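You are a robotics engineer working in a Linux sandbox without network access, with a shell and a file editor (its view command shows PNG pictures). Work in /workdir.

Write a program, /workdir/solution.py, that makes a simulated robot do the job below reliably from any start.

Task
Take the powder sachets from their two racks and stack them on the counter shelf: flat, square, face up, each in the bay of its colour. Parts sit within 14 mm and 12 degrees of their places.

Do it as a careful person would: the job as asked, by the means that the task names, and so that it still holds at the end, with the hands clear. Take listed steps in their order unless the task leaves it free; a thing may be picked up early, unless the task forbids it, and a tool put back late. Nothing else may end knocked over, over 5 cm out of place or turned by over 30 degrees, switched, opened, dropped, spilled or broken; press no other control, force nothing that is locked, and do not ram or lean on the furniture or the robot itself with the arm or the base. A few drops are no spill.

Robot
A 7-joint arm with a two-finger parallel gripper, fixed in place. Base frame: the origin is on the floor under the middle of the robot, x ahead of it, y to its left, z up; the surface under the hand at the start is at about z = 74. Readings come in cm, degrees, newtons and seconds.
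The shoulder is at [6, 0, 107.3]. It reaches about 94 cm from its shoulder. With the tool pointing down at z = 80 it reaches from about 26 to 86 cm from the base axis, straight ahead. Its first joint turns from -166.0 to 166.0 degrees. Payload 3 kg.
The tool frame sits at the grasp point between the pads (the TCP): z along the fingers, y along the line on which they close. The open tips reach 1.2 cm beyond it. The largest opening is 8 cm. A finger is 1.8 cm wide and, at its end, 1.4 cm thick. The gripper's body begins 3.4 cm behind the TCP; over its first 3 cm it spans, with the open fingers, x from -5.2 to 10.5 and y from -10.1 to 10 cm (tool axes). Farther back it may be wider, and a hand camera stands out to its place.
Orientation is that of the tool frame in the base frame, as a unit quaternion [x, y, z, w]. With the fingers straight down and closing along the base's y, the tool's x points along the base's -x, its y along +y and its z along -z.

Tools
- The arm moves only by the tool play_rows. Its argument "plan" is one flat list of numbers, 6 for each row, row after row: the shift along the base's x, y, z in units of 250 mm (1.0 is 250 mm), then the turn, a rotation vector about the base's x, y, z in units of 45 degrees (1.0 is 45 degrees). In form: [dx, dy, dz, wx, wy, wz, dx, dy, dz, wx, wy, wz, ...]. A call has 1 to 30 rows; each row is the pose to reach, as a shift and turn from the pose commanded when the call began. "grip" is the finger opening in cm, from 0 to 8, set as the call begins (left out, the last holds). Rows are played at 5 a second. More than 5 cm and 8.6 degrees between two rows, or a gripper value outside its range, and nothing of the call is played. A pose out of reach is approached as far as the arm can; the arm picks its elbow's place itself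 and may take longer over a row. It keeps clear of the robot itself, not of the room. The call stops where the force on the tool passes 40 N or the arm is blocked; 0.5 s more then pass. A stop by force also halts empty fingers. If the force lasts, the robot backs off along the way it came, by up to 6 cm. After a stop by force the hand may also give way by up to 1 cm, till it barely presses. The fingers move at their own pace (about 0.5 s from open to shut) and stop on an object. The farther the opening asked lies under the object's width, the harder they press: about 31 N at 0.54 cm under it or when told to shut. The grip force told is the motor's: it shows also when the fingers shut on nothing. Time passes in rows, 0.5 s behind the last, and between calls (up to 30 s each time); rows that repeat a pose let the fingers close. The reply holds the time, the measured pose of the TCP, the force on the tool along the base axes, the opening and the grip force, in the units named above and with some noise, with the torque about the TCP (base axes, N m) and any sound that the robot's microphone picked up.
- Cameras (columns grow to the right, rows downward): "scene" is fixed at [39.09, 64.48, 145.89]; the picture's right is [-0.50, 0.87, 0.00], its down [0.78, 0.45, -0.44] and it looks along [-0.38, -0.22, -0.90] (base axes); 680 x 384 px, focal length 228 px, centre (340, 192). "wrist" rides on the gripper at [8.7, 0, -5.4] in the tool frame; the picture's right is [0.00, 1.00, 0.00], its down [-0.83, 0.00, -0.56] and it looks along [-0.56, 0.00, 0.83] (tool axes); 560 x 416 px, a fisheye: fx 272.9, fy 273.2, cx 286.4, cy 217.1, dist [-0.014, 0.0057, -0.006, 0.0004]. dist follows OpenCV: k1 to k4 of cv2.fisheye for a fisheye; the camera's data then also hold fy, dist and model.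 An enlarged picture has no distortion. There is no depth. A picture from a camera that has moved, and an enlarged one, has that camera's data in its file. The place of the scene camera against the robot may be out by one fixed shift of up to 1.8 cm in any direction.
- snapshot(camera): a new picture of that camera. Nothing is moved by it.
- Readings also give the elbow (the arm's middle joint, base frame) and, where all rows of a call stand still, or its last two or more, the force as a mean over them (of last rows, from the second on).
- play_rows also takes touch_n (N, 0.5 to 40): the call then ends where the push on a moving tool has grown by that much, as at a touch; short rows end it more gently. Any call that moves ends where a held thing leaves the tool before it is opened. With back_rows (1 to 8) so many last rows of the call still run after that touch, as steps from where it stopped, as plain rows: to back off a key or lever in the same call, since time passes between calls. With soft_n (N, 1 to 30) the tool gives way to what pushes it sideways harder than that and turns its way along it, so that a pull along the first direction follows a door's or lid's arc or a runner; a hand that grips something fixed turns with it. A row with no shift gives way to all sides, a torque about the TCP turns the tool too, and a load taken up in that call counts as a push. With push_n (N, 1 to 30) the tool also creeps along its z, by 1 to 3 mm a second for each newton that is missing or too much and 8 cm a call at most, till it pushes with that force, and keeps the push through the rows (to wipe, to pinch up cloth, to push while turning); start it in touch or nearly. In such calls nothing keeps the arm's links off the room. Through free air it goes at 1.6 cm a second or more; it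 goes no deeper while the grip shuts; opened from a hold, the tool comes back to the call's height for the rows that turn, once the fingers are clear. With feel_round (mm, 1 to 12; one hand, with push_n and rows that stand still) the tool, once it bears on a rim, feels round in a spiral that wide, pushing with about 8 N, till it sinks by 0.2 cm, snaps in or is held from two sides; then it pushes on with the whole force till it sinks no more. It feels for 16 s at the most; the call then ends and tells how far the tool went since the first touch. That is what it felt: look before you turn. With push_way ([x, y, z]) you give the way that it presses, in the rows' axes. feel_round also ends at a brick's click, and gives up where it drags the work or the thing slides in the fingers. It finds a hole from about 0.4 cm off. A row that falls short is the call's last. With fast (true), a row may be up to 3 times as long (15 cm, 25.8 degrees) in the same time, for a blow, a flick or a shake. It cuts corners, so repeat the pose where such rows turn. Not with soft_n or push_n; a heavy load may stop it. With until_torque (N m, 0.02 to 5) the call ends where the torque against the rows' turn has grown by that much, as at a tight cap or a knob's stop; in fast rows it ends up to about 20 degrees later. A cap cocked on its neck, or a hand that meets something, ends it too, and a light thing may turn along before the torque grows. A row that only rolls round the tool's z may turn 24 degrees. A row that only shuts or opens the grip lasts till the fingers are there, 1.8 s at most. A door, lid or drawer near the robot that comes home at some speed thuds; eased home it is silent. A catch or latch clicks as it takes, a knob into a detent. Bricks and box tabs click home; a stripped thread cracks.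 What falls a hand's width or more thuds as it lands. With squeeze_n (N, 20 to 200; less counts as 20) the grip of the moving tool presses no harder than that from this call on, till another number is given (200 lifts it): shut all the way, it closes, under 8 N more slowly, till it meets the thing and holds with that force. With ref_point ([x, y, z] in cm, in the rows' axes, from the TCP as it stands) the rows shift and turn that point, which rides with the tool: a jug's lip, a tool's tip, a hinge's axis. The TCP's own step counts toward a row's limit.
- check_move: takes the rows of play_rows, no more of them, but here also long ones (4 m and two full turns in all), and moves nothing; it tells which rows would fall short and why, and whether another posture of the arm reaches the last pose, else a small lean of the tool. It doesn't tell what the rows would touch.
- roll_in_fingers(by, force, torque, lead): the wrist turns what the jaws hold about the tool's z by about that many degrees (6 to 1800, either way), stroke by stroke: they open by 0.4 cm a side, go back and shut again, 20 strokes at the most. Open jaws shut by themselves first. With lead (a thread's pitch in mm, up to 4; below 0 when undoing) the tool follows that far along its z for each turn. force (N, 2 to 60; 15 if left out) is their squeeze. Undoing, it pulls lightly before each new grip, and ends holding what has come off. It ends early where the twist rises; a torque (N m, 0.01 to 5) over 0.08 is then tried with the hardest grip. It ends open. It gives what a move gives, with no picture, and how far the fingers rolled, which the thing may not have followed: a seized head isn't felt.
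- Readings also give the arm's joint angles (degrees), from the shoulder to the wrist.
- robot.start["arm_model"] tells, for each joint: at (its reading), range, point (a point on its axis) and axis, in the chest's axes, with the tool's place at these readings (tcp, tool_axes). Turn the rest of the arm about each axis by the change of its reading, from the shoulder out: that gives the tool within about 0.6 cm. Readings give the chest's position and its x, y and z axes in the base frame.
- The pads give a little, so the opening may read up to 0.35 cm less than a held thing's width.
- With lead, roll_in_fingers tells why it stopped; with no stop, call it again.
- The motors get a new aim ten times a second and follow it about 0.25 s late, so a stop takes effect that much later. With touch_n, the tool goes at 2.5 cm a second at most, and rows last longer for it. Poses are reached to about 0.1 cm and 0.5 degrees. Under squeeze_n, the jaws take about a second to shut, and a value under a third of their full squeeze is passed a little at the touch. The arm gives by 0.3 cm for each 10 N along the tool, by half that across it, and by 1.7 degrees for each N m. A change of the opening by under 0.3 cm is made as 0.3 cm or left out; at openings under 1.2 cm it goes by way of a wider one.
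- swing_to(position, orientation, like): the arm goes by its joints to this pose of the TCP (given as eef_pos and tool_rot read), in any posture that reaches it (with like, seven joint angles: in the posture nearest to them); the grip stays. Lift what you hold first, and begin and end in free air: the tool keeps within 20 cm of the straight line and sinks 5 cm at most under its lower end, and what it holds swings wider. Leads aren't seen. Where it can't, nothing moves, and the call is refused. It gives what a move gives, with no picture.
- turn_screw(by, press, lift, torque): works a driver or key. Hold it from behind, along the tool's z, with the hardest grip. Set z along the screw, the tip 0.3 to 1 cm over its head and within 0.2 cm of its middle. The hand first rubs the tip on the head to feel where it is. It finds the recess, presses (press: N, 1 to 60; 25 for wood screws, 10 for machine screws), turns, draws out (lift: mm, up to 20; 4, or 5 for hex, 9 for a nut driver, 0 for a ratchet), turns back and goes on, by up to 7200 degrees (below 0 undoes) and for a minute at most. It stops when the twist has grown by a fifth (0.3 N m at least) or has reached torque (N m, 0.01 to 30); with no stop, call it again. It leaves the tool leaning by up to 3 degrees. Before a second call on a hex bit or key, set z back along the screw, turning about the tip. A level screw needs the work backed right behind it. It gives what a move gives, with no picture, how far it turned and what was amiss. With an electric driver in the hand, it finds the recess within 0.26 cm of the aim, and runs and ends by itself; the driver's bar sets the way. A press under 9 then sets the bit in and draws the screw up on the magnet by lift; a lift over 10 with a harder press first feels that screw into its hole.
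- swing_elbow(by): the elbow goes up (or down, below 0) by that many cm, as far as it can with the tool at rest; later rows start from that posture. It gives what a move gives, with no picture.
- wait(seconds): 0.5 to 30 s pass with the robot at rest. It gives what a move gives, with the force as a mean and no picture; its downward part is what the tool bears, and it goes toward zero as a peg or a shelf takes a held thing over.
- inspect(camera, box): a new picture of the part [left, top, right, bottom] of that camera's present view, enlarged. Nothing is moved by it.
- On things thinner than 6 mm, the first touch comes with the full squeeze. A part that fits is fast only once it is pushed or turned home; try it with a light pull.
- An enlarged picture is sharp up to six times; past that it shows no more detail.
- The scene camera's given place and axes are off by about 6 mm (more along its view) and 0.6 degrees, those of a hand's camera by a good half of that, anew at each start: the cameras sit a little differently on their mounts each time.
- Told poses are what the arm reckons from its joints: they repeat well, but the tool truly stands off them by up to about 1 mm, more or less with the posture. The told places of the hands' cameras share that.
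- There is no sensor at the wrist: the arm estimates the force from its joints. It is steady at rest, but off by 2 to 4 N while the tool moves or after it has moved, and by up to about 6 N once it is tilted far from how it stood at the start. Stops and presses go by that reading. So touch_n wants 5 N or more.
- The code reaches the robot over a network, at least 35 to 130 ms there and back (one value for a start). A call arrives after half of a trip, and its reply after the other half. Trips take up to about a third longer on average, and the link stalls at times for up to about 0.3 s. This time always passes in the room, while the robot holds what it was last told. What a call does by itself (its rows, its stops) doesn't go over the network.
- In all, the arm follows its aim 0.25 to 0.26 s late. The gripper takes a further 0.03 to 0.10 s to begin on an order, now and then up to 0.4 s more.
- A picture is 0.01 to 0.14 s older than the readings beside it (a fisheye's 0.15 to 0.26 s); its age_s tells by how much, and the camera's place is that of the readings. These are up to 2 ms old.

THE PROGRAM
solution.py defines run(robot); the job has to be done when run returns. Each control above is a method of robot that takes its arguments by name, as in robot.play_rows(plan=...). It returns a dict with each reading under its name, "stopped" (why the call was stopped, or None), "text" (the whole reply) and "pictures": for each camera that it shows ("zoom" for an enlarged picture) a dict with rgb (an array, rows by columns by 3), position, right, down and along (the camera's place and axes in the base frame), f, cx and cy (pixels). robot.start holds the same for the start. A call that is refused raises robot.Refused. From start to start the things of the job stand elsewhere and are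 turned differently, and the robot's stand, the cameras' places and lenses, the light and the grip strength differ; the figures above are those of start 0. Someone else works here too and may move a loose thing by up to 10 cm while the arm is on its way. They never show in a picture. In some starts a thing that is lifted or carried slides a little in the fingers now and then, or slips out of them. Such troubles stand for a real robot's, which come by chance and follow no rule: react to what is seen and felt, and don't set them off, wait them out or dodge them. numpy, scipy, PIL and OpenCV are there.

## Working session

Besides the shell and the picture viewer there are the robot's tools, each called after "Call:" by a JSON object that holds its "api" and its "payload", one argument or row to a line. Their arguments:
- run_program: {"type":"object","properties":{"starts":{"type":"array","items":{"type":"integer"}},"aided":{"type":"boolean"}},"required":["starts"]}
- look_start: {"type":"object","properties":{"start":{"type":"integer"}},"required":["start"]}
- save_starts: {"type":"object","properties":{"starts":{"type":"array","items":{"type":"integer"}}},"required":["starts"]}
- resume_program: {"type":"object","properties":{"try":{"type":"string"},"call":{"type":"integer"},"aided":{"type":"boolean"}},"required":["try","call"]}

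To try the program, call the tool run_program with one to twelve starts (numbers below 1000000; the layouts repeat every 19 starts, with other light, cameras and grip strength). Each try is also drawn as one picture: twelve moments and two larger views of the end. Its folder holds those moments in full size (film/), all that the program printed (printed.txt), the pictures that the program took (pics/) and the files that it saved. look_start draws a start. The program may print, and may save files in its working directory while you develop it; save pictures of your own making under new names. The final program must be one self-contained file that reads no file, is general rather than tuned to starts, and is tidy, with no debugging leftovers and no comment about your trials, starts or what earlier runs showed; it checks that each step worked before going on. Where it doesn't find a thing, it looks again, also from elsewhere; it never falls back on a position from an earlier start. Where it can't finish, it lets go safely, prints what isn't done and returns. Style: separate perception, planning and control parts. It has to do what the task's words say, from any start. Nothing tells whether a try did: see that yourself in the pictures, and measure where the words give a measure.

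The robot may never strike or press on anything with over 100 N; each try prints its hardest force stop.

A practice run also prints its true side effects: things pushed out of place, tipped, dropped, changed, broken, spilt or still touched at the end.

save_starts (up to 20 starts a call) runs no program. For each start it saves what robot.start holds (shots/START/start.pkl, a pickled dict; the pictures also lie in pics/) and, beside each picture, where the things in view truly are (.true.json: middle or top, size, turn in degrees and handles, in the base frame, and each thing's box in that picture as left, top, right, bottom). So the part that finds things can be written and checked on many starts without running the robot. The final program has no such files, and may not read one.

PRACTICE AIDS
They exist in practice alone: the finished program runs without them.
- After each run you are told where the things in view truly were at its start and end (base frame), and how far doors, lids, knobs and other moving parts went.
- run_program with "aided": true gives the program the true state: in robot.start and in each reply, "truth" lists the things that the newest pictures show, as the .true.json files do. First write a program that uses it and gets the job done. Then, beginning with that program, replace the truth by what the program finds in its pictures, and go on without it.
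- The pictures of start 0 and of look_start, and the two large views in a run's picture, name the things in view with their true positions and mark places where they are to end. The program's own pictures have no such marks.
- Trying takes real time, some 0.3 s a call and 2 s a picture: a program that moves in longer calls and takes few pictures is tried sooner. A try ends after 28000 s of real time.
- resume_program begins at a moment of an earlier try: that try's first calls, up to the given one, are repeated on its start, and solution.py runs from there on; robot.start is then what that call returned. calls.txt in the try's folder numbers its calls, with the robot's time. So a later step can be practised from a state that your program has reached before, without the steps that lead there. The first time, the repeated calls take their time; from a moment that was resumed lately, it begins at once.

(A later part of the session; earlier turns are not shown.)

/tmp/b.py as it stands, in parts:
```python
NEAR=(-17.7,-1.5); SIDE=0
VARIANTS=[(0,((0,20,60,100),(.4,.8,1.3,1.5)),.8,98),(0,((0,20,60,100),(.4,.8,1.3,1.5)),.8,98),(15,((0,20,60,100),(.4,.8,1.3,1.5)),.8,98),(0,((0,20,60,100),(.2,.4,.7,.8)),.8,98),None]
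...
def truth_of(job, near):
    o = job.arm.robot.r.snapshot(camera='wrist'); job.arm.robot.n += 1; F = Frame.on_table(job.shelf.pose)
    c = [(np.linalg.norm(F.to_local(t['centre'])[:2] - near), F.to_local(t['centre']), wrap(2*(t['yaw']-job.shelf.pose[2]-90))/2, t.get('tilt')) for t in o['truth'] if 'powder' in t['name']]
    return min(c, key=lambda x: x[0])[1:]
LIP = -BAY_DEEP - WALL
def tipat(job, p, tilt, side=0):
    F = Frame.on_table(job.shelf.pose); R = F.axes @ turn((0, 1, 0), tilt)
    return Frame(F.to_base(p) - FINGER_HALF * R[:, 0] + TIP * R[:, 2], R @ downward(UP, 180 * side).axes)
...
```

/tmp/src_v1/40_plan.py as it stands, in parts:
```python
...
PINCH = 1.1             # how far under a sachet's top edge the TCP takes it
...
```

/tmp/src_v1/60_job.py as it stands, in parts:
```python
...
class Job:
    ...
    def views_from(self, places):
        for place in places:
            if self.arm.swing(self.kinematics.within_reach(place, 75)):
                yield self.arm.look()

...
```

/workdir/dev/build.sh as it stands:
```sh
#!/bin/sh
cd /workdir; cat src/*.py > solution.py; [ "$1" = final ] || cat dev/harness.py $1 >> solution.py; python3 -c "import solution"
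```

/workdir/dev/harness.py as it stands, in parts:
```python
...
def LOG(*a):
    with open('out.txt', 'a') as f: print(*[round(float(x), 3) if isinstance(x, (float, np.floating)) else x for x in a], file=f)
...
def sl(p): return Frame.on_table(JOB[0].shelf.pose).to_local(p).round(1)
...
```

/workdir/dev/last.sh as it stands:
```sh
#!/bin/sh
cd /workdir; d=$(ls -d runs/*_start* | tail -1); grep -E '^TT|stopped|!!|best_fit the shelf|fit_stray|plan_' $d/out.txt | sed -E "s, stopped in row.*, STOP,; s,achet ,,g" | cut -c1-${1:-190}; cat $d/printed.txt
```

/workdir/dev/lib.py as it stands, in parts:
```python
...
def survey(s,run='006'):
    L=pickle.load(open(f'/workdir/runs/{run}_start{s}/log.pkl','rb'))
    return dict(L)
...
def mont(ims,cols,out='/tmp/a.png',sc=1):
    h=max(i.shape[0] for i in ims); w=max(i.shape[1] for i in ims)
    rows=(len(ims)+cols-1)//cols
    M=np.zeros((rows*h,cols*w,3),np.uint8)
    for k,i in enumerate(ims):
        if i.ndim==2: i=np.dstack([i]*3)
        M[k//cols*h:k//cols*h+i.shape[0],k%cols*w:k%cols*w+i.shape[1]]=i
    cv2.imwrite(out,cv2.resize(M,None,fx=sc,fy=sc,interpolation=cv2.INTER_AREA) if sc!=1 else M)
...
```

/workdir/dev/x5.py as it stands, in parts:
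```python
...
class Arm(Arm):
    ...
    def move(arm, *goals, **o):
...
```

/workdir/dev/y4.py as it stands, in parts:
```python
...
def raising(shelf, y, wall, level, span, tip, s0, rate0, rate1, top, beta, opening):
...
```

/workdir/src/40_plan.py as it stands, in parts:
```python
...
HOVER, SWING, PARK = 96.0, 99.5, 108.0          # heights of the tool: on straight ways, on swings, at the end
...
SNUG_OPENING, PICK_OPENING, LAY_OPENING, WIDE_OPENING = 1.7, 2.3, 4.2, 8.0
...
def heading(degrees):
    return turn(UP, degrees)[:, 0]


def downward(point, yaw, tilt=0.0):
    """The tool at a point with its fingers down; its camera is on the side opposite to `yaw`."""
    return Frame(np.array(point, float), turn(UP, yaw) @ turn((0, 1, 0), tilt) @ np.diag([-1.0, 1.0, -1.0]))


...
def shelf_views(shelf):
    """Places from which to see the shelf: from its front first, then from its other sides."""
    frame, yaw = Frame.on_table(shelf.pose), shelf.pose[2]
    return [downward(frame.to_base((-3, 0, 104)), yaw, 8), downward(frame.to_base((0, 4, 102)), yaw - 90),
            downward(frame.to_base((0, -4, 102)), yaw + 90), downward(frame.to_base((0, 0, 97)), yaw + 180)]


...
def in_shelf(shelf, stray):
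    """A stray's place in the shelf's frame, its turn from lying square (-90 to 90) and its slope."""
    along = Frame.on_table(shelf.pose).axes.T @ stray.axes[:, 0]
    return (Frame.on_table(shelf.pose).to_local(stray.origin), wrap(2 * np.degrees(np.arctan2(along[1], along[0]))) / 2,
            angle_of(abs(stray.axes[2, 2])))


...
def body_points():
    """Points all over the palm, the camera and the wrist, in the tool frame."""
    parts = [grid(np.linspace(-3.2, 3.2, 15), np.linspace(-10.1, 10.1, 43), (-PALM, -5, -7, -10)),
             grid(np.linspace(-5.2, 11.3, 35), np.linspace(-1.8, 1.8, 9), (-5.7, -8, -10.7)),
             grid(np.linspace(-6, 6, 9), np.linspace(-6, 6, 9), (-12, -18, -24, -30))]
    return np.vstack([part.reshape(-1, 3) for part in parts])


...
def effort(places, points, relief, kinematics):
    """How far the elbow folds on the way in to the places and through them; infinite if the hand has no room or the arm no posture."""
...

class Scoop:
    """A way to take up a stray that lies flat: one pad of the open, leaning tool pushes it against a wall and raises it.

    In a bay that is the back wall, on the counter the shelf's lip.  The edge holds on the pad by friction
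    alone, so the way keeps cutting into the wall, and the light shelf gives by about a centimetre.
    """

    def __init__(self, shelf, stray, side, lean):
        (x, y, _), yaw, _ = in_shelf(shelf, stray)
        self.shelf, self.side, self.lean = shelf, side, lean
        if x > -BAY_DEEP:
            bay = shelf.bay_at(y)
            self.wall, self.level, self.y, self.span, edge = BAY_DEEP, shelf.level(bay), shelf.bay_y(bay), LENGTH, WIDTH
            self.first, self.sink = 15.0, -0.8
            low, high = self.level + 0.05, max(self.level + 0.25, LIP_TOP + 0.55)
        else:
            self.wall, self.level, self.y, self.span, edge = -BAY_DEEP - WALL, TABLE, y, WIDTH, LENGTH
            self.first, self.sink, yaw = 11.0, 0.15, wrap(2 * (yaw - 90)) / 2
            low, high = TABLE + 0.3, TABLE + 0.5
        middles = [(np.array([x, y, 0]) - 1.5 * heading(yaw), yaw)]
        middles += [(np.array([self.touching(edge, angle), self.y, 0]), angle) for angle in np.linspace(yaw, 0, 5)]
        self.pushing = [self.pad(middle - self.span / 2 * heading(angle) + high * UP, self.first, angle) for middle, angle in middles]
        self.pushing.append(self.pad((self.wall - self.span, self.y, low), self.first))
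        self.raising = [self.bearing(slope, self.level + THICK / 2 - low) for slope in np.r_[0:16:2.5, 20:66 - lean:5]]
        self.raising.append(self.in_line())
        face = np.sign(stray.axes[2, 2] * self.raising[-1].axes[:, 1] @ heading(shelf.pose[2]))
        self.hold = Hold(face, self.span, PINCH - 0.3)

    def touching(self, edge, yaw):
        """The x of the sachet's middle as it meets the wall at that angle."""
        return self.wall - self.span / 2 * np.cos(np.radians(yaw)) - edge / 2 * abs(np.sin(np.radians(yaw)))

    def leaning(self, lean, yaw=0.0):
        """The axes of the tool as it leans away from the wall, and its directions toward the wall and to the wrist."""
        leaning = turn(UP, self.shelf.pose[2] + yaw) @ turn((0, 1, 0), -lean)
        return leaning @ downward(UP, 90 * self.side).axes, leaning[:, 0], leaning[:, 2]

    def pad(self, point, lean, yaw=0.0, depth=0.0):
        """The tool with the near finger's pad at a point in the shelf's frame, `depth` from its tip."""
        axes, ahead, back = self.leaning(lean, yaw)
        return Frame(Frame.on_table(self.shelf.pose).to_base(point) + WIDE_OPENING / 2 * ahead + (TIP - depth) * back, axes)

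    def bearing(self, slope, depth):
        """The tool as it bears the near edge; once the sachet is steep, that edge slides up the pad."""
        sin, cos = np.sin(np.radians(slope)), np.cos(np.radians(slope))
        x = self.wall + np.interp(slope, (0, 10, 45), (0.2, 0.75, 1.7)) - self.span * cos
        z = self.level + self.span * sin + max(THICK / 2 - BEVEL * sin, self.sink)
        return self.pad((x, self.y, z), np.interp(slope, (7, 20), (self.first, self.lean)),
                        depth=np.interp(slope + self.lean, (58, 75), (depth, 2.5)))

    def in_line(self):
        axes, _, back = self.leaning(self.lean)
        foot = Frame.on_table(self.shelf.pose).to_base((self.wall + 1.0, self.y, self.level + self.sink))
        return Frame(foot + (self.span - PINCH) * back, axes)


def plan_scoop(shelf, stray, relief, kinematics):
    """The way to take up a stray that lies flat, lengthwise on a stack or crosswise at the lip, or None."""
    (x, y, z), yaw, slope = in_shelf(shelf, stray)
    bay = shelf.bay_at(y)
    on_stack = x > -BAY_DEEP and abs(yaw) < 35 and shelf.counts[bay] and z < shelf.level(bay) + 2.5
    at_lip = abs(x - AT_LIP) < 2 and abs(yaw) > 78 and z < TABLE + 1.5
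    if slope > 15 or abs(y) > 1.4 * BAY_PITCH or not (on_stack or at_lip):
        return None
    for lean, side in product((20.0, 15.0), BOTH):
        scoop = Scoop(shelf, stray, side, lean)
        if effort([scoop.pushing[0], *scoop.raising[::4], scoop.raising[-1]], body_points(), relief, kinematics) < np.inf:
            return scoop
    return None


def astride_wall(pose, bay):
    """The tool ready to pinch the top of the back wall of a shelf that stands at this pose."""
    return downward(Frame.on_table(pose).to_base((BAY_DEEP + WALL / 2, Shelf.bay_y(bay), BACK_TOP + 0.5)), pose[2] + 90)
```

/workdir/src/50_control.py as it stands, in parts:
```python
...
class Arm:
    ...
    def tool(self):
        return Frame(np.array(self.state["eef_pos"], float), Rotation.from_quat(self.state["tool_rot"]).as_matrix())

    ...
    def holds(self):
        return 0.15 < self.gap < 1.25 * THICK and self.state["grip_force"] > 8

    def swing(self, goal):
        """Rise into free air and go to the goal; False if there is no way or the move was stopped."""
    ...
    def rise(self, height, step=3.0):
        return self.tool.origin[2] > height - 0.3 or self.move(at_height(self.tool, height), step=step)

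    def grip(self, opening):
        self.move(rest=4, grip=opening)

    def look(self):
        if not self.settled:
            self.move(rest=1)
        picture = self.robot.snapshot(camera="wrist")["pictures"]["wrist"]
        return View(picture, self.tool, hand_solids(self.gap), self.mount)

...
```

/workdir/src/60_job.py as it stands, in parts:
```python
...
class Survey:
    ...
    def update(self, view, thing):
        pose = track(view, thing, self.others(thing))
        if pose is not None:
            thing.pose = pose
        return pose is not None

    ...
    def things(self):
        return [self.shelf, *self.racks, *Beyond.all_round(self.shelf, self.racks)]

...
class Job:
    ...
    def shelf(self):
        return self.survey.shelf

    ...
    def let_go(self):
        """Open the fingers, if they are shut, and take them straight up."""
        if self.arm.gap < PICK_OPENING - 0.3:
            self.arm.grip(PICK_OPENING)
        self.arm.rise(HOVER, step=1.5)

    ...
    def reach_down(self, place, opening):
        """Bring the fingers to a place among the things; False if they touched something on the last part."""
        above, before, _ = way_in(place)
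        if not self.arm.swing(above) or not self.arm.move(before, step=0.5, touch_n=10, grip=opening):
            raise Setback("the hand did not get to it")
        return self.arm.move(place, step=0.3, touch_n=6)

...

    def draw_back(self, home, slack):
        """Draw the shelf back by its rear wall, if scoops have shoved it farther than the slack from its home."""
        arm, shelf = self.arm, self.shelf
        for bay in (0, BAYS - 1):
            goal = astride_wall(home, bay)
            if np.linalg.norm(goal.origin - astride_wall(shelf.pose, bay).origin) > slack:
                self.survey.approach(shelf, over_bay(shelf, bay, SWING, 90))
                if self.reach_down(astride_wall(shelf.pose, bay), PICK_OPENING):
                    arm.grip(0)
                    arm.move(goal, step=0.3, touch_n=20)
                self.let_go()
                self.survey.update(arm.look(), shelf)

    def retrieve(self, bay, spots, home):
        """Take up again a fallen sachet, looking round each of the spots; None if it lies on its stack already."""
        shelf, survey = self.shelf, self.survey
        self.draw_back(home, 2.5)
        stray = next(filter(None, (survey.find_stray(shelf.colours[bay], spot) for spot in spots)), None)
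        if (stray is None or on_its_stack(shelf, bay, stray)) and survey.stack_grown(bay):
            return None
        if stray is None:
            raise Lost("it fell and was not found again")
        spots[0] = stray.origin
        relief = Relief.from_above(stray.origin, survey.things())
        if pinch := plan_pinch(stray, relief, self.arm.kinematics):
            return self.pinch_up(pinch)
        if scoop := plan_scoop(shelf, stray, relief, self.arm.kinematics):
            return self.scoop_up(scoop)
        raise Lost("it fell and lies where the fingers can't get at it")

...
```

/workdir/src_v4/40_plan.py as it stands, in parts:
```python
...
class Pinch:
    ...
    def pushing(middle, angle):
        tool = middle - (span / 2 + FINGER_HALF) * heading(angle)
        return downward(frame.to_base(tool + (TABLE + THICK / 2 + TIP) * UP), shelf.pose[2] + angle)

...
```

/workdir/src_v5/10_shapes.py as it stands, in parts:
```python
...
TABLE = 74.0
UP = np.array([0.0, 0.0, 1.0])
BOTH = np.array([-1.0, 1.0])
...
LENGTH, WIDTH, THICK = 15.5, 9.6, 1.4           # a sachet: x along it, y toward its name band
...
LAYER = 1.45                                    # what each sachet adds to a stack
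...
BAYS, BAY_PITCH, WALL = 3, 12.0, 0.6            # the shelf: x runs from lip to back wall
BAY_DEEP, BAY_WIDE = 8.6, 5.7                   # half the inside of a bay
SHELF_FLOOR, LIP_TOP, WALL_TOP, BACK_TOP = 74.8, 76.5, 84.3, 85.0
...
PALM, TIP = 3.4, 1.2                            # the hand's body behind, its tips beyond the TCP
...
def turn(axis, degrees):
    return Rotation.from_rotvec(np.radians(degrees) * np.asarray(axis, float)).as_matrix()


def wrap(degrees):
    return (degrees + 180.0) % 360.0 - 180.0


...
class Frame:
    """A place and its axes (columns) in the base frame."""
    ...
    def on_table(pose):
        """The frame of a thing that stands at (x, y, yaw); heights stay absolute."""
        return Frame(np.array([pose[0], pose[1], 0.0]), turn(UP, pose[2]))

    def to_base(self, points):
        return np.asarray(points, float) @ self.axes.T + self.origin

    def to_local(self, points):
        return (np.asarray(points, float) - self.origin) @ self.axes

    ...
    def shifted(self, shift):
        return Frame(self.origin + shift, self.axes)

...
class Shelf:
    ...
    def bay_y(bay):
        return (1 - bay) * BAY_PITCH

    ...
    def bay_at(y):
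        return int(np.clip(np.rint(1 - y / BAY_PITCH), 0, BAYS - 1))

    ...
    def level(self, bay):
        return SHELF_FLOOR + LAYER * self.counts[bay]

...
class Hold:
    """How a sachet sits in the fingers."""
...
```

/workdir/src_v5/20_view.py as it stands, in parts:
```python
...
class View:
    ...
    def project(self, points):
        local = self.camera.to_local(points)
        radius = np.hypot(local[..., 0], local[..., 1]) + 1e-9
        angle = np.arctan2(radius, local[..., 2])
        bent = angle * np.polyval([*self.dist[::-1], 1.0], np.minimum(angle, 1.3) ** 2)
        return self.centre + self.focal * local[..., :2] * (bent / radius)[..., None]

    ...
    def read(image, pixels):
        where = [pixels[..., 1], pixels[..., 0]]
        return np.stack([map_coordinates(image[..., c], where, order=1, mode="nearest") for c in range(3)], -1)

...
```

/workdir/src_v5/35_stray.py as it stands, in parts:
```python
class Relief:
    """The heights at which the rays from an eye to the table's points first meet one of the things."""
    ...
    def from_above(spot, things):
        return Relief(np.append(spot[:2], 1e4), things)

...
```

```bash
cd /workdir && cat > dev/z2.py <<'E'
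def padat(job, p, lean):
    F = Frame.on_table(job.shelf.pose); R = F.axes @ turn((0, 1, 0), -lean)
    return Frame(F.to_base(p) + 4 * R[:, 0] + TIP * R[:, 2], R @ downward(UP, 90 * PS).axes)
def trial(job, y, x0, kind, h, cuts, step, stops):
    arm = job.arm
    P = (lambda x, z: tipat(job, (x, y, z), 0, 0)) if kind == 'side' else (lambda x, z: padat(job, (x, y, z), 11))
    job.reach_down(P(x0 - 1.5, TABLE + h), 0 if kind == 'side' else 8)
    arm.move(P(LIP - WIDTH - 0.3, TABLE + h), step=0.5, touch_n=12)
    def at(a):
        s, c = np.sin(np.radians(a)), np.cos(np.radians(a))
        return P(LIP - (THICK - h) * s - WIDTH * c + np.interp(a, *cuts), TABLE + WIDTH * s + h * c)
    a0 = 0
    for a1 in stops:
        arm.move(*[at(a) for a in np.linspace(a0, a1, int((a1 - a0) / 6) + 2)], step=step); a0 = a1
        c, yaw, tilt = truth_of(job, np.array([-14, y]))
        LOG('TT   at', a1, sl(arm.tool.origin), (np.array(arm.state['force']) @ Frame.on_table(job.shelf.pose).axes).round(1), c, tilt)
        if tilt < 1 and a1 > 3: break
    o = arm.robot.r.snapshot(camera='wrist'); cv2.imwrite(f't{kind}.png', np.asarray(o['pictures']['wrist']['rgb'], np.uint8)[:, :, ::-1])
    arm.rise(HOVER, step=1.0)
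def experiment(job):
    job.let_go(); near = np.array(NEAR); F = Frame.on_table(job.shelf.pose)
    for v in VARIANTS:
        job.arm.swing(downward(F.to_base((-6, near[1] / 2, 100)), job.shelf.pose[2])); job.survey.update(job.arm.look(), job.shelf)
        c, yaw, tilt = truth_of(job, near); near = c[:2]
        LOG('TT now', c, yaw, tilt, job.shelf.pose)
        if v is None or 30 < tilt < 150: break
        LOG('TT variant', v)
        trial(job, c[1], c[0] - WIDTH / 2 - 1, *v)
E
(echo 'NEAR=(-17.7,-1.5); SIDE=0; PS=-1
C=((0,20,60,100),(.5,1.0,1.5,1.7)); C2=((0,10,20,60,100),(.5,1.5,2.0,2.5,2.7))
VARIANTS=[("side",.3,C,.8,(0,3,6,10,15,20,30)),("pad",.4,C,.8,(0,3,6,10,15,20,30)),("side",.3,C2,.8,(0,6,12,20,30)),("pad",.4,C2,2.0,(20,40,60)),None]'; cat dev/z1.py dev/z2.py) > /tmp/b.py; python3 dev/mkres.py 045_start10 173 /tmp/b.py
```

```text
(no output)
```

Call:
{"api": "resume_program", "payload": {
  "try": "045_start10",
  "call": 173,
  "aided": true
}}

```text
start 10: the program ran to its end; ended at 402 s after 76 calls; force stops 0; side effects: none; picture: runs/048_start10/film.png
truly, at the start (base frame, cm): washing powder sachet middle [13.8, 60.9, 79.3], turned 0.0 degrees; washing powder sachet middle [15.9, 63.7, 79.3], turned 0.0 degrees; washing powder sachet middle [18.0, 66.5, 79.3], turned 0.0 degrees; washing powder sachet middle [20.0, 69.3, 79.3], turned 0.0 degrees; washing powder sachet middle [22.1, 72.1, 79.3], turned 0.0 degrees; washing powder sachet middle [24.2, 75.0, 79.3], turned 0.0 degrees; washing powder sachet middle [26.3, 77.8, 79.3], turned 0.0 degrees; washing powder sachet middle [28.3, 80.6, 79.3], turned 0.0 degrees; washing powder sachet middle [30.4, 83.4, 79.3], turned 0.0 degrees; washing powder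 sachet middle [57.4, 14.1, 79.3], turned 0.0 degrees; washing powder sachet middle [59.4, 17.0, 79.3], turned 0.0 degrees; washing powder sachet middle [61.4, 19.9, 79.3], turned 0.0 degrees; washing powder sachet middle [63.4, 22.7, 79.3], turned 0.0 degrees; washing powder sachet middle [65.4, 25.6, 79.3], turned 0.0 degrees; washing powder sachet middle [67.4, 28.5, 79.3], turned 0.0 degrees; washing powder sachet middle [69.3, 31.4, 79.3], turned 0.0 degrees
truly, at the end (base frame, cm): washing powder sachet middle [34.6, 56.2, 78.4], turned -42.0 degrees; washing powder sachet middle [11.0, 56.9, 79.3], turned 54.0 degrees; washing powder sachet middle [13.1, 59.8, 79.3], turned 54.0 degrees; washing powder sachet middle [15.1, 62.6, 79.3], turned 54.0 degrees; washing powder sachet middle [34.1, 56.0, 77.0], turned -42.0 degrees; washing powder sachet middle [19.3, 68.2, 79.3], turned 54.0 degrees; washing powder sachet middle [34.2, 56.1, 75.5], turned -43.0 degrees; washing powder sachet middle [23.5, 73.8, 79.3], turned 54.0 degrees; washing powder sachet middle [42.9, 47.9, 75.5], turned -43.0 degrees; washing powder sachet middle [57.5, 14.2, 79.3], turned 52.0 degrees; washing powder sachet middle [59.5, 17.1, 79.3], turned 52.0 degrees; washing powder sachet middle [61.5, 20.0, 79.3], turned 52.0 degrees; washing powder sachet middle [34.6, 37.3, 74.7], turned -132.0 degrees; washing powder sachet middle [65.4, 25.7, 79.3], turned 52.0 degrees; washing powder sachet middle [67.4, 28.6, 79.3], turned 52.0 degrees; washing powder sachet middle [52.0, 39.8, 75.5], turned -42.0 degrees
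```

```bash
cd /workdir && dev/last.sh 170 | grep -v best_fit
```

```text
TT now [-18.04  -1.62  74.7 ] -76.893 0 [41.03 46.48 44.89]
TT variant ('side', 0.3, ((0, 20, 60, 100), (0.5, 1.0, 1.5, 1.7)), 0.8, (0, 3, 6, 10, 15, 20, 30))
TT   at 0 [-19.2  -1.7  75.5] [-4.1 -0.3 -0.5] [-13.72  -2.25  74.7 ] 0
TT   at 3 [-19.2  -1.7  76. ] [-3.   1.3 -0.4] [-13.58  -2.25  74.7 ] 0
TT   at 6 [-19.   -1.6  76.5] [-0.8  0.4 -0.4] [-13.65  -2.18  74.7 ] 0
TT now [-14.13  -2.11  74.7 ] 89.77 0 [41.35 46.82 45.23]
TT variant ('pad', 0.4, ((0, 20, 60, 100), (0.5, 1.0, 1.5, 1.7)), 0.8, (0, 3, 6, 10, 15, 20, 30))
TT   at 0 [-14.7  -2.1  76.3] [-4.1 -1.   1.4] [-13.78  -2.18  74.7 ] 0
TT   at 3 [-14.6  -2.1  76.8] [-3.1  1.1 -0.8] [-13.64  -2.04  74.9 ] 3
TT   at 6 [-14.5  -2.1  77.4] [-4.   0.9 -0.2] [-13.49  -2.18  75.1 ] 7
TT   at 10 [-14.3  -2.1  78. ] [-2.5 -0.8  0.2] [-13.49  -2.04  75.3 ] 10
TT   at 15 [-14.1  -2.2  78.8] [-2.   0.2  0.3] [-13.28  -2.11  75.6 ] 16
TT   at 20 [-13.7  -2.1  79.6] [ 0.3  1.1 -0.9] [-13.49  -2.04  74.7 ] 0
TT now [-14.2   -2.03  74.7 ] -89.614 0 [41.78 47.27 45.61]
TT variant ('side', 0.3, ((0, 10, 20, 60, 100), (0.5, 1.5, 2.0, 2.5, 2.7)), 0.8, (0, 6, 12, 20, 30))
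TT   at 0 [-19.2  -2.   75.5] [-3.3 -0.2 -0.5] [-13.7   -1.97  74.7 ] 0
TT   at 6 [-18.7  -2.1  76.5] [-1.4 -0.4 -1.7] [-13.49  -2.04  74.7 ] 0
TT now [-14.2   -1.87  74.7 ] 89.838 0 [42.19 47.74 46.16]
TT variant ('pad', 0.4, ((0, 10, 20, 60, 100), (0.5, 1.5, 2.0, 2.5, 2.7)), 2.0, (20, 40, 60))
TT   at 20 [-13.   -1.8  79.6] [-4.3 -1.1  0.5] [-12.29  -1.84  75.9 ] 23
TT   at 40 [-11.1  -1.9  82.5] [-3.   0.9  1. ] [-11.44  -1.86  77.2 ] 42
TT   at 60 [-8.6 -1.8 84.4] [-1.1  1.2 -1. ] [-12.78  -1.76  74.7 ] 0
TT now [-14.28  -1.57  74.7 ] -89.397 0 [43.11 48.88 47.4 ]
```

```bash
cd /workdir && python3 - <<'E'
p='src/40_plan.py'; s=open(p).read()
a=s.index('class Scoop:'); b=s.index('def plan_scoop')
s=s[:a]+'''class Scoop:
    """A way to take up a stray that lies flat: one pad of the open, leaning tool pushes it against a wall and raises it.

    In a bay that is the back wall, on the counter the shelf's lip.  The edge stays on the pad only while
    it is pressed, so the way keeps cutting into the wall, and the light shelf gives by a centimetre or two.
    """
    CUT = (0, 10, 30, 50), (0.4, 1.0, 1.7, 2.2)     # slopes of the sachet, and the cut at each
    SLIDE = (55, 75)

    def __init__(self, shelf, stray, side, lean):
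        (x, y, _), yaw, _ = in_shelf(shelf, stray)
        self.shelf, self.side, self.lean = shelf, side, lean
        if x > -BAY_DEEP:
            bay = shelf.bay_at(y)
            self.wall, self.level, self.y, self.span, edge = BAY_DEEP, shelf.level(bay), shelf.bay_y(bay), LENGTH, WIDTH
            self.first, self.knee, self.sink = 15.0, 3.1, LAYER
            low, high = self.level + 0.05, max(self.level + 0.25, LIP_TOP + 0.55)
        else:
            self.wall, self.level, self.y, self.span, edge = -BAY_DEEP - WALL, TABLE, y, WIDTH, LENGTH
            self.first, self.knee, self.sink, yaw = 11.0, 1.5, 0.0, wrap(2 * (yaw - 90)) / 2
            low, high = TABLE + 0.35, TABLE + 0.45
        middles = [(np.array([x, y, 0]) - 1.5 * heading(yaw), yaw)]
        middles += [(np.array([self.touching(edge, angle), self.y, 0]), angle) for angle in np.linspace(yaw, 0, 5)]
        self.pushing = [self.pad(middle - self.span / 2 * heading(angle) + high * UP, self.first, angle) for middle, angle in middles]
        self.raising = [self.bearing(slope, self.level + THICK / 2 - low) for slope in np.r_[0:20:4, 20:76 - lean:5]]
        self.raising.append(self.in_line())
        face = np.sign(stray.axes[2, 2] * self.raising[-1].axes[:, 1] @ heading(shelf.pose[2]))
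        self.hold = Hold(face, self.span)

    def touching(self, edge, yaw):
        """The x of the sachet's middle as it meets the wall at that angle."""
        return self.wall - self.span / 2 * np.cos(np.radians(yaw)) - edge / 2 * abs(np.sin(np.radians(yaw)))

    def leaning(self, lean, yaw=0.0):
        """The axes of the tool as it leans away from the wall, and its directions toward the wall and to the wrist."""
        leaning = turn(UP, self.shelf.pose[2] + yaw) @ turn((0, 1, 0), -lean)
        return leaning @ downward(UP, 90 * self.side).axes, leaning[:, 0], leaning[:, 2]

    def pad(self, point, lean, yaw=0.0, depth=0.0):
        """The tool with the near finger's pad at a point in the shelf's frame, `depth` from its tip."""
        axes, ahead, back = self.leaning(lean, yaw)
        return Frame(Frame.on_table(self.shelf.pose).to_base(point) + WIDE_OPENING / 2 * ahead + (TIP - depth) * back, axes)

    def edge(self, slope):
        """Where the near edge is held; the far one sinks as the sachet rolls over its thinning end."""
        foot = self.level + max(THICK / 2 - self.knee * np.tan(np.radians(slope)), -self.sink)
        return (self.wall + np.interp(slope, *self.CUT) - self.span * np.cos(np.radians(slope)), self.y,
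                foot + self.span * np.sin(np.radians(slope)))

    def bearing(self, slope, depth):
        """The tool as it bears the near edge; once the sachet is steep, that edge slides up the pad."""
        lean = np.interp(slope, (4, 20), (self.first, self.lean))
        return self.pad(self.edge(slope), lean, depth=np.interp(slope + lean, self.SLIDE, (depth, 2.5)))

    def in_line(self):
        axes, ahead, _ = self.leaning(self.lean)
        return self.pad(self.edge(90 - self.lean), self.lean, depth=PINCH + TIP).shifted(-(WIDE_OPENING - THICK) / 2 * ahead)


'''+s[b:]
s=s.replace("product((20.0, 15.0), BOTH)","product((35.0, 28.0, 21.0, 15.0), BOTH)")
open(p,'w').write(s)
E
cat > dev/z3.py <<'E'
# scoop variants; lays the sachet down again after each
def truth_near(job, near):
    o = job.arm.robot.r.snapshot(camera='wrist'); job.arm.robot.n += 1; F = Frame.on_table(job.shelf.pose)
    c = [(np.linalg.norm(F.to_local(t['centre'])[:2] - near) - t['centre'][2], t) for t in o['truth'] if 'powder' in t['name'] and np.linalg.norm(F.to_local(t['centre'])[:2] - near) < 6.5]
    if not c: return None
    t = min(c, key=lambda x: x[0])[1]
    return np.array(t['centre']), t['yaw'], t.get('tilt')
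def experiment(job):
    arm = job.arm; job.let_go(); near = np.array(NEAR); home = job.shelf.pose
    for lean, cut, slide, step in VARIANTS:
        F = Frame.on_table(job.shelf.pose)
        arm.swing(downward(F.to_base((-6, near[1] / 2, 100)), job.shelf.pose[2])); job.survey.update(arm.look(), job.shelf)
        LOG('TT shelf moved', (job.shelf.pose - home))
        job.draw_back(home, 2.5)
        arm.swing(downward(F.to_base((-6, near[1] / 2, 100)), job.shelf.pose[2])); job.survey.update(arm.look(), job.shelf)
        c, yaw, tilt = truth_near(job, near); near = sl(c)[:2]
        if 10 < tilt < 170: LOG('TT standing', sl(c), tilt); break
        stray = Frame(c, turn(UP, job.shelf.pose[2] + YAW + wrap(4 * (yaw - job.shelf.pose[2])) / 4))
        Scoop.CUT, Scoop.SLIDE = cut, slide
        relief = Relief.from_above(c, job.survey.things()); best = None
        for side in BOTH:
            s = Scoop(job.shelf, stray, side, lean)
            if effort([s.pushing[0], *s.raising[::4], s.raising[-1]], body_points(), relief, arm.kinematics) < np.inf: best = s; break
        if not best: LOG('TT infeasible', lean); continue
        job.reach_down(best.pushing[0], 8); arm.move(*best.pushing[1:], step=0.4, spin=2.0, touch_n=12)
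        ok = arm.move(*best.raising, step=step); f = arm.state['force']; arm.grip(0)
        r = truth_near(job, near + (3, 0))
        LOG('TT', sl(c), lean, cut[1], slide, step, '->', ok, f, 'gap', arm.gap, r and (arm.tool.to_local(r[0]), r[2]))
        arm.grip(8); arm.move(*best.raising[::-1][:-2], step=step); arm.move(arm.tool.shifted(-1.5 * heading(job.shelf.pose[2]) + .5 * UP)); arm.rise(HOVER, step=1.5)
A = (0, 10, 30, 50), (0.4, 1.0, 1.7, 2.2); B = (0, 10, 30, 50), (0.3, .7, 1.1, 1.3); C = (0, 10, 30, 50), (0.4, 1.1, 2.1, 2.9)
E
(cat dev/z3.py; echo 'NEAR=(-17.7,-1.5); YAW=90
VARIANTS=[(35,A,(55,75),1.),(35,B,(55,75),1.),(21,A,(55,75),1.),(21,B,(55,75),1.),(15,A,(55,75),1.),(15,B,(45,65),1.),(28,B,(45,65),1.),(11,A,(55,75),1.)]') > /tmp/b.py; python3 dev/mkres.py 045_start10 173 /tmp/b.py
```

```text
(no output)
```

Call:
{"api": "resume_program", "payload": {
  "try": "045_start10",
  "call": 173,
  "aided": true
}}

```text
start 10: the program crashed; ended at 362 s after 51 calls; force stops 0; side effects: none; picture: runs/049_start10/film.png
truly, at the start (base frame, cm): washing powder sachet middle [13.8, 60.9, 79.3], turned 0.0 degrees; washing powder sachet middle [15.9, 63.7, 79.3], turned 0.0 degrees; washing powder sachet middle [18.0, 66.5, 79.3], turned 0.0 degrees; washing powder sachet middle [20.0, 69.3, 79.3], turned 0.0 degrees; washing powder sachet middle [22.1, 72.1, 79.3], turned 0.0 degrees; washing powder sachet middle [24.2, 75.0, 79.3], turned 0.0 degrees; washing powder sachet middle [26.3, 77.8, 79.3], turned 0.0 degrees; washing powder sachet middle [28.3, 80.6, 79.3], turned 0.0 degrees; washing powder sachet middle [30.4, 83.4, 79.3], turned 0.0 degrees; washing powder sachet middle [57.4, 14.1, 79.3], turned 0.0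 degrees; washing powder sachet middle [59.4, 17.0, 79.3], turned 0.0 degrees; washing powder sachet middle [61.4, 19.9, 79.3], turned 0.0 degrees; washing powder sachet middle [63.4, 22.7, 79.3], turned 0.0 degrees; washing powder sachet middle [65.4, 25.6, 79.3], turned 0.0 degrees; washing powder sachet middle [67.4, 28.5, 79.3], turned 0.0 degrees; washing powder sachet middle [69.3, 31.4, 79.3], turned 0.0 degrees
truly, at the end (base frame, cm): washing powder sachet middle [33.3, 54.3, 78.4], turned -44.0 degrees; washing powder sachet middle [11.0, 56.9, 79.3], turned 54.0 degrees; washing powder sachet middle [13.1, 59.8, 79.3], turned 54.0 degrees; washing powder sachet middle [15.1, 62.6, 79.3], turned 54.0 degrees; washing powder sachet middle [19.3, 68.2, 79.3], turned 54.0 degrees; washing powder sachet middle [23.5, 73.8, 79.3], turned 54.0 degrees; washing powder sachet middle [41.6, 45.9, 75.5], turned -44.0 degrees; washing powder sachet middle [57.5, 14.2, 79.3], turned 52.0 degrees; washing powder sachet middle [59.5, 17.1, 79.3], turned 52.0 degrees; washing powder sachet middle [61.5, 20.0, 79.3], turned 52.0 degrees; washing powder sachet middle [32.3, 35.9, 74.7], turned -134.0 degrees; washing powder sachet middle [65.4, 25.7, 79.3], turned 52.0 degrees; washing powder sachet middle [67.4, 28.6, 79.3], turned 52.0 degrees; washing powder sachet middle [50.5, 37.6, 75.5], turned -43.0 degrees; washing powder sachet middle [71.4, 34.4, 79.3], turned 52.0 degrees; washing powder sachet middle [33.7, 54.7, 79.9], turned -44.0 degrees
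Traceback (most recent call last):
  File "solution.py", line 1688, in run
    experiment(restore(Spy(robot)))
    ~~~~~~~~~~^^^^^^^^^^^^^^^^^^^^^
  File "solution.py", line 1702, in experiment
    job.draw_back(home, 2.5)
    ~~~~~~~~~~~~~^^^^^^^^^^^
  File "solution.py", line 1489, in draw_back
    self.survey.approach(shelf, over_bay(shelf, bay, SWING, 90))
    ~~~~~~~~~~~~~~~~~~~~^^^^^^^^^^^^^^^^^^^^^^^^^^^^^^^^^^^^^^^^
  File "solution.py", line 1265, in approach
    view = self.confirm(thing)
  File "solution.py", line 1259, in confirm
    raise Setback(f"{thing} was not {'where expected' if view else 'to be seen'}")
<run_path>.Setback: the shelf was not where expected
```

```bash
cd /workdir && dev/last.sh 190 | grep -v best_fit
```

```text
TT shelf moved [-0.03  0.01 -0.11]
TT infeasible 35
TT shelf moved [-0.02  0.01 -0.13]
TT infeasible 35
TT shelf moved [-0.02  0.01 -0.13]
TT [-18.   -1.6  74.7] 21 (0.4, 1.0, 1.7, 2.2) (55, 75) 1.0 -> True [-1.8, 0.7, 0.3] gap 0.0 (array([ 0.42, -2.77,  6.1 ]), 0)
TT shelf moved [3.03 3.56 3.36]
!! SETBACK the shelf was not where expected
Traceback (most recent call last):
  File "solution.py", line 1688, in run
    experiment(restore(Spy(robot)))
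    ~~~~~~~~~~^^^^^^^^^^^^^^^^^^^^^
  File "solution.py", line 1702, in experiment
    job.draw_back(home, 2.5)
    ~~~~~~~~~~~~~^^^^^^^^^^^
  File "solution.py", line 1489, in draw_back
    self.survey.approach(shelf, over_bay(shelf, bay, SWING, 90))
    ~~~~~~~~~~~~~~~~~~~~^^^^^^^^^^^^^^^^^^^^^^^^^^^^^^^^^^^^^^^^
  File "solution.py", line 1265, in approach
    view = self.confirm(thing)
  File "solution.py", line 1259, in confirm
    raise Setback(f"{thing} was not {'where expected' if view else 'to be seen'}")
<run_path>.Setback: the shelf was not where expected
```

```bash
cd /workdir && python3 - <<'E'
p='src/40_plan.py'; s=open(p).read()
s=s.replace("SLIDE = (55, 75)","SLIDE = (72, 85)")
s=s.replace("np.r_[0:20:4, 20:76 - lean:5]]","np.r_[0:20:4, np.linspace(20, self.SLIDE[1] - lean, 12)]]")
s=s.replace("(depth, 2.5)))","(depth, PINCH + TIP)))")
open(p,'w').write(s)
p='src/60_job.py'; s=open(p).read()
a=s.index('    def draw_back'); b=s.index('    def retrieve')
s=s[:a]+'''    def draw_back(self, home, slack):
        """Draw the shelf back by its rear wall, if scoops have shoved it farther than the slack from its home."""
        arm, shelf = self.arm, self.shelf
        for _ in range(4):
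            if not any(self.survey.update(view, shelf) for view in arm.views_from(shelf_views(shelf))):
                return
            off = [np.linalg.norm(astride_wall(home, bay).origin - astride_wall(shelf.pose, bay).origin) for bay in range(BAYS)]
            if max(off) < slack:
                return
            bay = 1 if min(off) > 0.6 * max(off) else int(np.argmax(off))
            if self.reach_down(astride_wall(shelf.pose, bay), PICK_OPENING):
                arm.grip(0)
                arm.move(astride_wall(home, bay), step=0.3, touch_n=20)
            self.let_go()

'''+s[b:]
open(p,'w').write(s)
E
(cat dev/z3.py; echo 'NEAR=(-17.7,-1.5); YAW=90
VARIANTS=[(21,A,(72,85),1.),(21,B,(72,85),1.),(15,A,(72,85),1.),(15,B,(72,85),1.),(28,B,(72,85),1.),(11,A,(78,88),1.),(11,B,(78,88),1.)]') > /tmp/b.py; python3 dev/mkres.py 045_start10 173 /tmp/b.py
```

```text
(no output)
```

Call:
{"api": "resume_program", "payload": {
  "try": "045_start10",
  "call": 173,
  "aided": true
}}

```text
start 10: the program ran to its end; ended at 671 s after 184 calls; force stops 0; side effects: none; picture: runs/050_start10/film.png
truly, at the start (base frame, cm): washing powder sachet middle [13.8, 60.9, 79.3], turned 0.0 degrees; washing powder sachet middle [15.9, 63.7, 79.3], turned 0.0 degrees; washing powder sachet middle [18.0, 66.5, 79.3], turned 0.0 degrees; washing powder sachet middle [20.0, 69.3, 79.3], turned 0.0 degrees; washing powder sachet middle [22.1, 72.1, 79.3], turned 0.0 degrees; washing powder sachet middle [24.2, 75.0, 79.3], turned 0.0 degrees; washing powder sachet middle [26.3, 77.8, 79.3], turned 0.0 degrees; washing powder sachet middle [28.3, 80.6, 79.3], turned 0.0 degrees; washing powder sachet middle [30.4, 83.4, 79.3], turned 0.0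 degrees; washing powder sachet middle [57.4, 14.1, 79.3], turned 0.0 degrees; washing powder sachet middle [59.4, 17.0, 79.3], turned 0.0 degrees; washing powder sachet middle [61.4, 19.9, 79.3], turned 0.0 degrees; washing powder sachet middle [63.4, 22.7, 79.3], turned 0.0 degrees; washing powder sachet middle [65.4, 25.6, 79.3], turned 0.0 degrees; washing powder sachet middle [67.4, 28.5, 79.3], turned 0.0 degrees; washing powder sachet middle [69.3, 31.4, 79.3], turned 0.0 degrees
truly, at the end (base frame, cm): washing powder sachet middle [33.3, 54.7, 78.4], turned -44.0 degrees; washing powder sachet middle [11.0, 56.9, 79.3], turned 54.0 degrees; washing powder sachet middle [13.1, 59.8, 79.3], turned 54.0 degrees; washing powder sachet middle [15.1, 62.6, 79.3], turned 54.0 degrees; washing powder sachet middle [33.0, 54.7, 77.0], turned -44.0 degrees; washing powder sachet middle [19.3, 68.2, 79.3], turned 54.0 degrees; washing powder sachet middle [33.0, 54.8, 75.5], turned -44.0 degrees; washing powder sachet middle [23.5, 73.8, 79.3], turned 54.0 degrees; washing powder sachet middle [41.5, 46.3, 75.5], turned -45.0 degrees; washing powder sachet middle [57.5, 14.2, 79.3], turned 52.0 degrees; washing powder sachet middle [59.5, 17.1, 79.3], turned 52.0 degrees; washing powder sachet middle [61.5, 20.0, 79.3], turned 52.0 degrees; washing powder sachet middle [32.4, 36.7, 74.7], turned -135.0 degrees; washing powder sachet middle [65.4, 25.7, 79.3], turned 52.0 degrees; washing powder sachet middle [67.4, 28.6, 79.3], turned 52.0 degrees; washing powder sachet middle [50.1, 37.6, 75.5], turned -45.0 degrees
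```

```bash
cd /workdir && dev/last.sh 190 | grep -v best_fit
```

```text
TT shelf moved [-0.03  0.01 -0.11]
TT [-18.   -1.6  74.7] 21 (0.4, 1.0, 1.7, 2.2) (72, 85) 1.0 -> True [0.4, 0.8, 0.3] gap 0.0 (array([ 0.37, -5.69,  4.9 ]), 0)
TT shelf moved [1.   1.13 0.77]
TT [-14.2  -1.1  74.7] 21 (0.3, 0.7, 1.1, 1.3) (72, 85) 1.0 -> True [0.3, 1.9, 0.3] gap 0.0 (array([ 0.09, -1.38,  6.62]), 0)
TT shelf moved [4.39 5.27 3.2 ]
TT [-14.1  -1.1  74.7] 15 (0.4, 1.0, 1.7, 2.2) (72, 85) 1.0 -> True [-0.7, 2.9, 0.9] gap 0.0 (array([-0.02, -5.66,  5.51]), 0)
TT shelf moved [1.4  1.37 0.69]
TT [-14.2  -0.9  74.7] 15 (0.3, 0.7, 1.1, 1.3) (72, 85) 1.0 -> True [1.0, 3.1, -1.7] gap 0.0 (array([ 0.18, -5.66,  5.57]), 0)
TT shelf moved [2.06 2.16 1.3 ]
TT [-14.2  -0.8  74.7] 28 (0.3, 0.7, 1.1, 1.3) (72, 85) 1.0 -> True [-0.1, 1.5, 0.3] gap 0.0 (array([ 0.07, -5.04,  4.52]), 0)
TT shelf moved [0.89 0.82 0.63]
TT [-14.2  -0.7  74.7] 11 (0.4, 1.0, 1.7, 2.2) (78, 88) 1.0 -> True [0.0, 1.2, -0.2] gap 0.0 (array([-0.11, -5.99,  5.85]), 0)
TT shelf moved [2.02 2.09 1.98]
TT [-14.2  -0.9  74.7] 11 (0.3, 0.7, 1.1, 1.3) (78, 88) 1.0 -> True [1.4, 2.5, 0.6] gap 0.0 (array([ 0.01, -5.82,  5.89]), 0)
```

```bash
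cd /workdir && cat > dev/z4.py <<'E'
def zoom(job, tag, point):
    arm = job.arm; v = arm.look(); u = v.project(point)
    o = arm.robot.r.inspect(camera='wrist', box=[int(u[0] - 60), int(u[1] - 45), int(u[0] + 60), int(u[1] + 45)]); arm.robot.n += 1
    cv2.imwrite(f'z_{tag}.png', np.asarray(o['pictures']['zoom']['rgb'], np.uint8)[:, :, ::-1])
def fresh(job, near):
    arm = job.arm; F = Frame.on_table(job.shelf.pose)
    arm.swing(downward(F.to_base((-6, near[1] / 2, 100)), job.shelf.pose[2])); job.survey.update(arm.look(), job.shelf)
    c, yaw, tilt = truth_near(job, near)
    return Frame(c, turn(UP, job.shelf.pose[2] + 90 + wrap(4 * (yaw - job.shelf.pose[2])) / 4)), tilt
def experiment(job):
    arm = job.arm; job.let_go(); near = np.array(NEAR); home = job.shelf.pose
    for leans, stops in (((11, 11), (0, 12, 24, 36, 48, 60, 72, 84)), ((11, -8), (20, 40, 60, 80))):
        job.draw_back(home, 2.)
        stray, tilt = fresh(job, near); near = sl(stray.origin)[:2]
        if 10 < tilt < 170: return
        Scoop.CUT = (0, 10, 30, 60, 90), (0.4, 1.0, 1.8, 2.6, 3.0)
        s = Scoop(job.shelf, stray, -1, 11)
        job.reach_down(s.pushing[0], 8); arm.move(*s.pushing[1:], step=0.4, spin=2.0, touch_n=12)
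        a0 = 0
        for a1 in stops:
            arm.move(*[s.pad(s.edge(a), np.interp(a, (10, 50), leans), depth=0.38) for a in np.linspace(a0, a1, 4)], step=1.5); a0 = a1
            c, yaw, tilt = truth_near(job, near + (2, 0)); loc = sl(c) * 0 + Frame.on_table(job.shelf.pose).to_local(c)
            t = np.radians(tilt); seam = Frame.on_table(job.shelf.pose).to_base(loc + 4.8 * np.array([-np.cos(t), 0, np.sin(t)]))
            LOG('TT', a1, loc, tilt, 'seam in tool', arm.tool.to_local(seam), (np.array(arm.state['force']) @ Frame.on_table(job.shelf.pose).axes).round(1))
            if tilt < 1 and a1: break
            if leans[1] == 11 and a1 in (0, 24, 48): zoom(job, a1, seam)
        arm.rise(HOVER, step=1.5)
    job.draw_back(home, 1.5)
    stray, tilt = fresh(job, near)
    if 10 < tilt < 170: return
    # corner pinch, at the near corner
    F = Frame.on_table(job.shelf.pose); loc = F.to_local(stray.origin)
    corner = loc + (-4.8, -7.75, 0); mid = corner + 2.6 * np.array([.707, .707, 0]); mid[2] = TABLE + 0.15 + 1.28
    t = downward(F.to_base(mid), job.shelf.pose[2] + 45)
    LOG('TT down', job.reach_down(t, 8)); arm.move(rest=8, grip=0, squeeze_n=20)
    LOG('TT corner', arm.gap, arm.state['grip_force'], F.to_local(truth_near(job, near)[0]) - loc)
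    for dz, fw in ((2, 0), (5, .7), (9, 3), (14, 8), (19, 12)):
        arm.move(t.shifted(dz * UP + fw * heading(job.shelf.pose[2] + 45)), step=1.0)
        r = truth_near(job, near); LOG('TT lift', dz, arm.gap, r and (sl(r[0]), r[2]))
        if arm.gap < 1: break
E
(cat dev/z3.py dev/z4.py; echo 'NEAR=(-17.7,-1.5)') > /tmp/b.py; python3 dev/mkres.py 045_start10 173 /tmp/b.py
```

```text
(no output)
```

Call:
{"api": "resume_program", "payload": {
  "try": "045_start10",
  "call": 173,
  "aided": true
}}

```text
start 10: the program ran to its end; ended at 429 s after 85 calls; force stops 0; side effects: none; picture: runs/051_start10/film.png
truly, at the start (base frame, cm): washing powder sachet middle [13.8, 60.9, 79.3], turned 0.0 degrees; washing powder sachet middle [15.9, 63.7, 79.3], turned 0.0 degrees; washing powder sachet middle [18.0, 66.5, 79.3], turned 0.0 degrees; washing powder sachet middle [20.0, 69.3, 79.3], turned 0.0 degrees; washing powder sachet middle [22.1, 72.1, 79.3], turned 0.0 degrees; washing powder sachet middle [24.2, 75.0, 79.3], turned 0.0 degrees; washing powder sachet middle [26.3, 77.8, 79.3], turned 0.0 degrees; washing powder sachet middle [28.3, 80.6, 79.3], turned 0.0 degrees; washing powder sachet middle [30.4, 83.4, 79.3], turned 0.0 degrees; washing powder sachet middle [57.4, 14.1, 79.3], turned 0.0 degrees; washing powder sachet middle [59.4, 17.0, 79.3], turned 0.0 degrees; washing powder sachet middle [61.4, 19.9, 79.3], turned 0.0 degrees; washing powder sachet middle [63.4, 22.7, 79.3], turned 0.0 degrees; washing powder sachet middle [65.4, 25.6, 79.3], turned 0.0 degrees; washing powder sachet middle [67.4, 28.5, 79.3], turned 0.0 degrees; washing powder sachet middle [69.3, 31.4, 79.3], turned 0.0 degrees
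truly, at the end (base frame, cm): washing powder sachet middle [33.6, 55.2, 78.4], turned -42.0 degrees; washing powder sachet middle [11.0, 56.9, 79.3], turned 54.0 degrees; washing powder sachet middle [13.1, 59.8, 79.3], turned 54.0 degrees; washing powder sachet middle [15.1, 62.6, 79.3], turned 54.0 degrees; washing powder sachet middle [19.3, 68.2, 79.3], turned 54.0 degrees; washing powder sachet middle [23.5, 73.8, 79.3], turned 54.0 degrees; washing powder sachet middle [42.1, 47.1, 75.5], turned -42.0 degrees; washing powder sachet middle [57.5, 14.2, 79.3], turned 52.0 degrees; washing powder sachet middle [59.5, 17.1, 79.3], turned 52.0 degrees; washing powder sachet middle [61.5, 20.0, 79.3], turned 52.0 degrees; washing powder sachet middle [31.1, 39.3, 74.7], turned -132.0 degrees; washing powder sachet middle [65.4, 25.7, 79.3], turned 52.0 degrees; washing powder sachet middle [67.4, 28.6, 79.3], turned 52.0 degrees; washing powder sachet middle [51.1, 39.0, 75.5], turned -42.0 degrees; washing powder sachet middle [71.4, 34.4, 79.3], turned 52.0 degrees; washing powder sachet middle [34.0, 55.6, 79.9], turned -42.0 degrees
```

```bash
cd /workdir && dev/last.sh 190 | grep -v best_fit; python3 - <<'E'
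exec(open('/workdir/dev/lib.py').read())
d=sorted(glob.glob('/workdir/runs/*_start*'))[-1]
mont([cv2.imread(f) for f in sorted(glob.glob(d+'/z_*.png'))],3,sc=0.7)
E
```

```text
TT 0 [-13.76  -1.29  74.7 ] 0 seam in tool [ 0.3  -4.09  0.78] [-3.4  0.4  0.4]
TT 12 [-12.84  -1.22  75.3 ] 12 seam in tool [ 0.4  -4.02  0.87] [-2.3  0.8 -0.8]
TT 24 [-12.    -1.08  75.9 ] 23 seam in tool [ 0.5  -4.08  1.  ] [-4.7 -0.1  0.6]
TT 36 [-11.15  -1.07  76.6 ] 32 seam in tool [ 0.44 -4.33  1.25] [-4.6  1.1 -0.3]
TT 48 [-11.93  -1.15  74.7 ] 0 seam in tool [ 0.49 -8.64  6.5 ] [ 0.4 -0.4 -1.5]
TT 20 [-12.33  -1.1   75.7 ] 18 seam in tool [ 0.16 -4.07  1.07] [-3.1  1.  -1.1]
TT 40 [-10.92  -0.95  76.9 ] 37 seam in tool [ 0.25 -4.23  1.28] [-3.5  0.8  1.6]
TT 60 [-11.76  -1.1   74.9 ] 2 seam in tool [ 0.18 -8.17  8.58] [0.3 0.4 0. ]
TT 80 [-11.76  -1.1   74.7 ] 0 seam in tool [  0.16 -11.37  10.75] [-0.5  1.5  0.1]
TT down True
TT corner 0.0 0.7 [1.84 2.83 0.  ]
TT lift 2 0.0 (array([-12.3,   2. ,  74.7]), 0)
```

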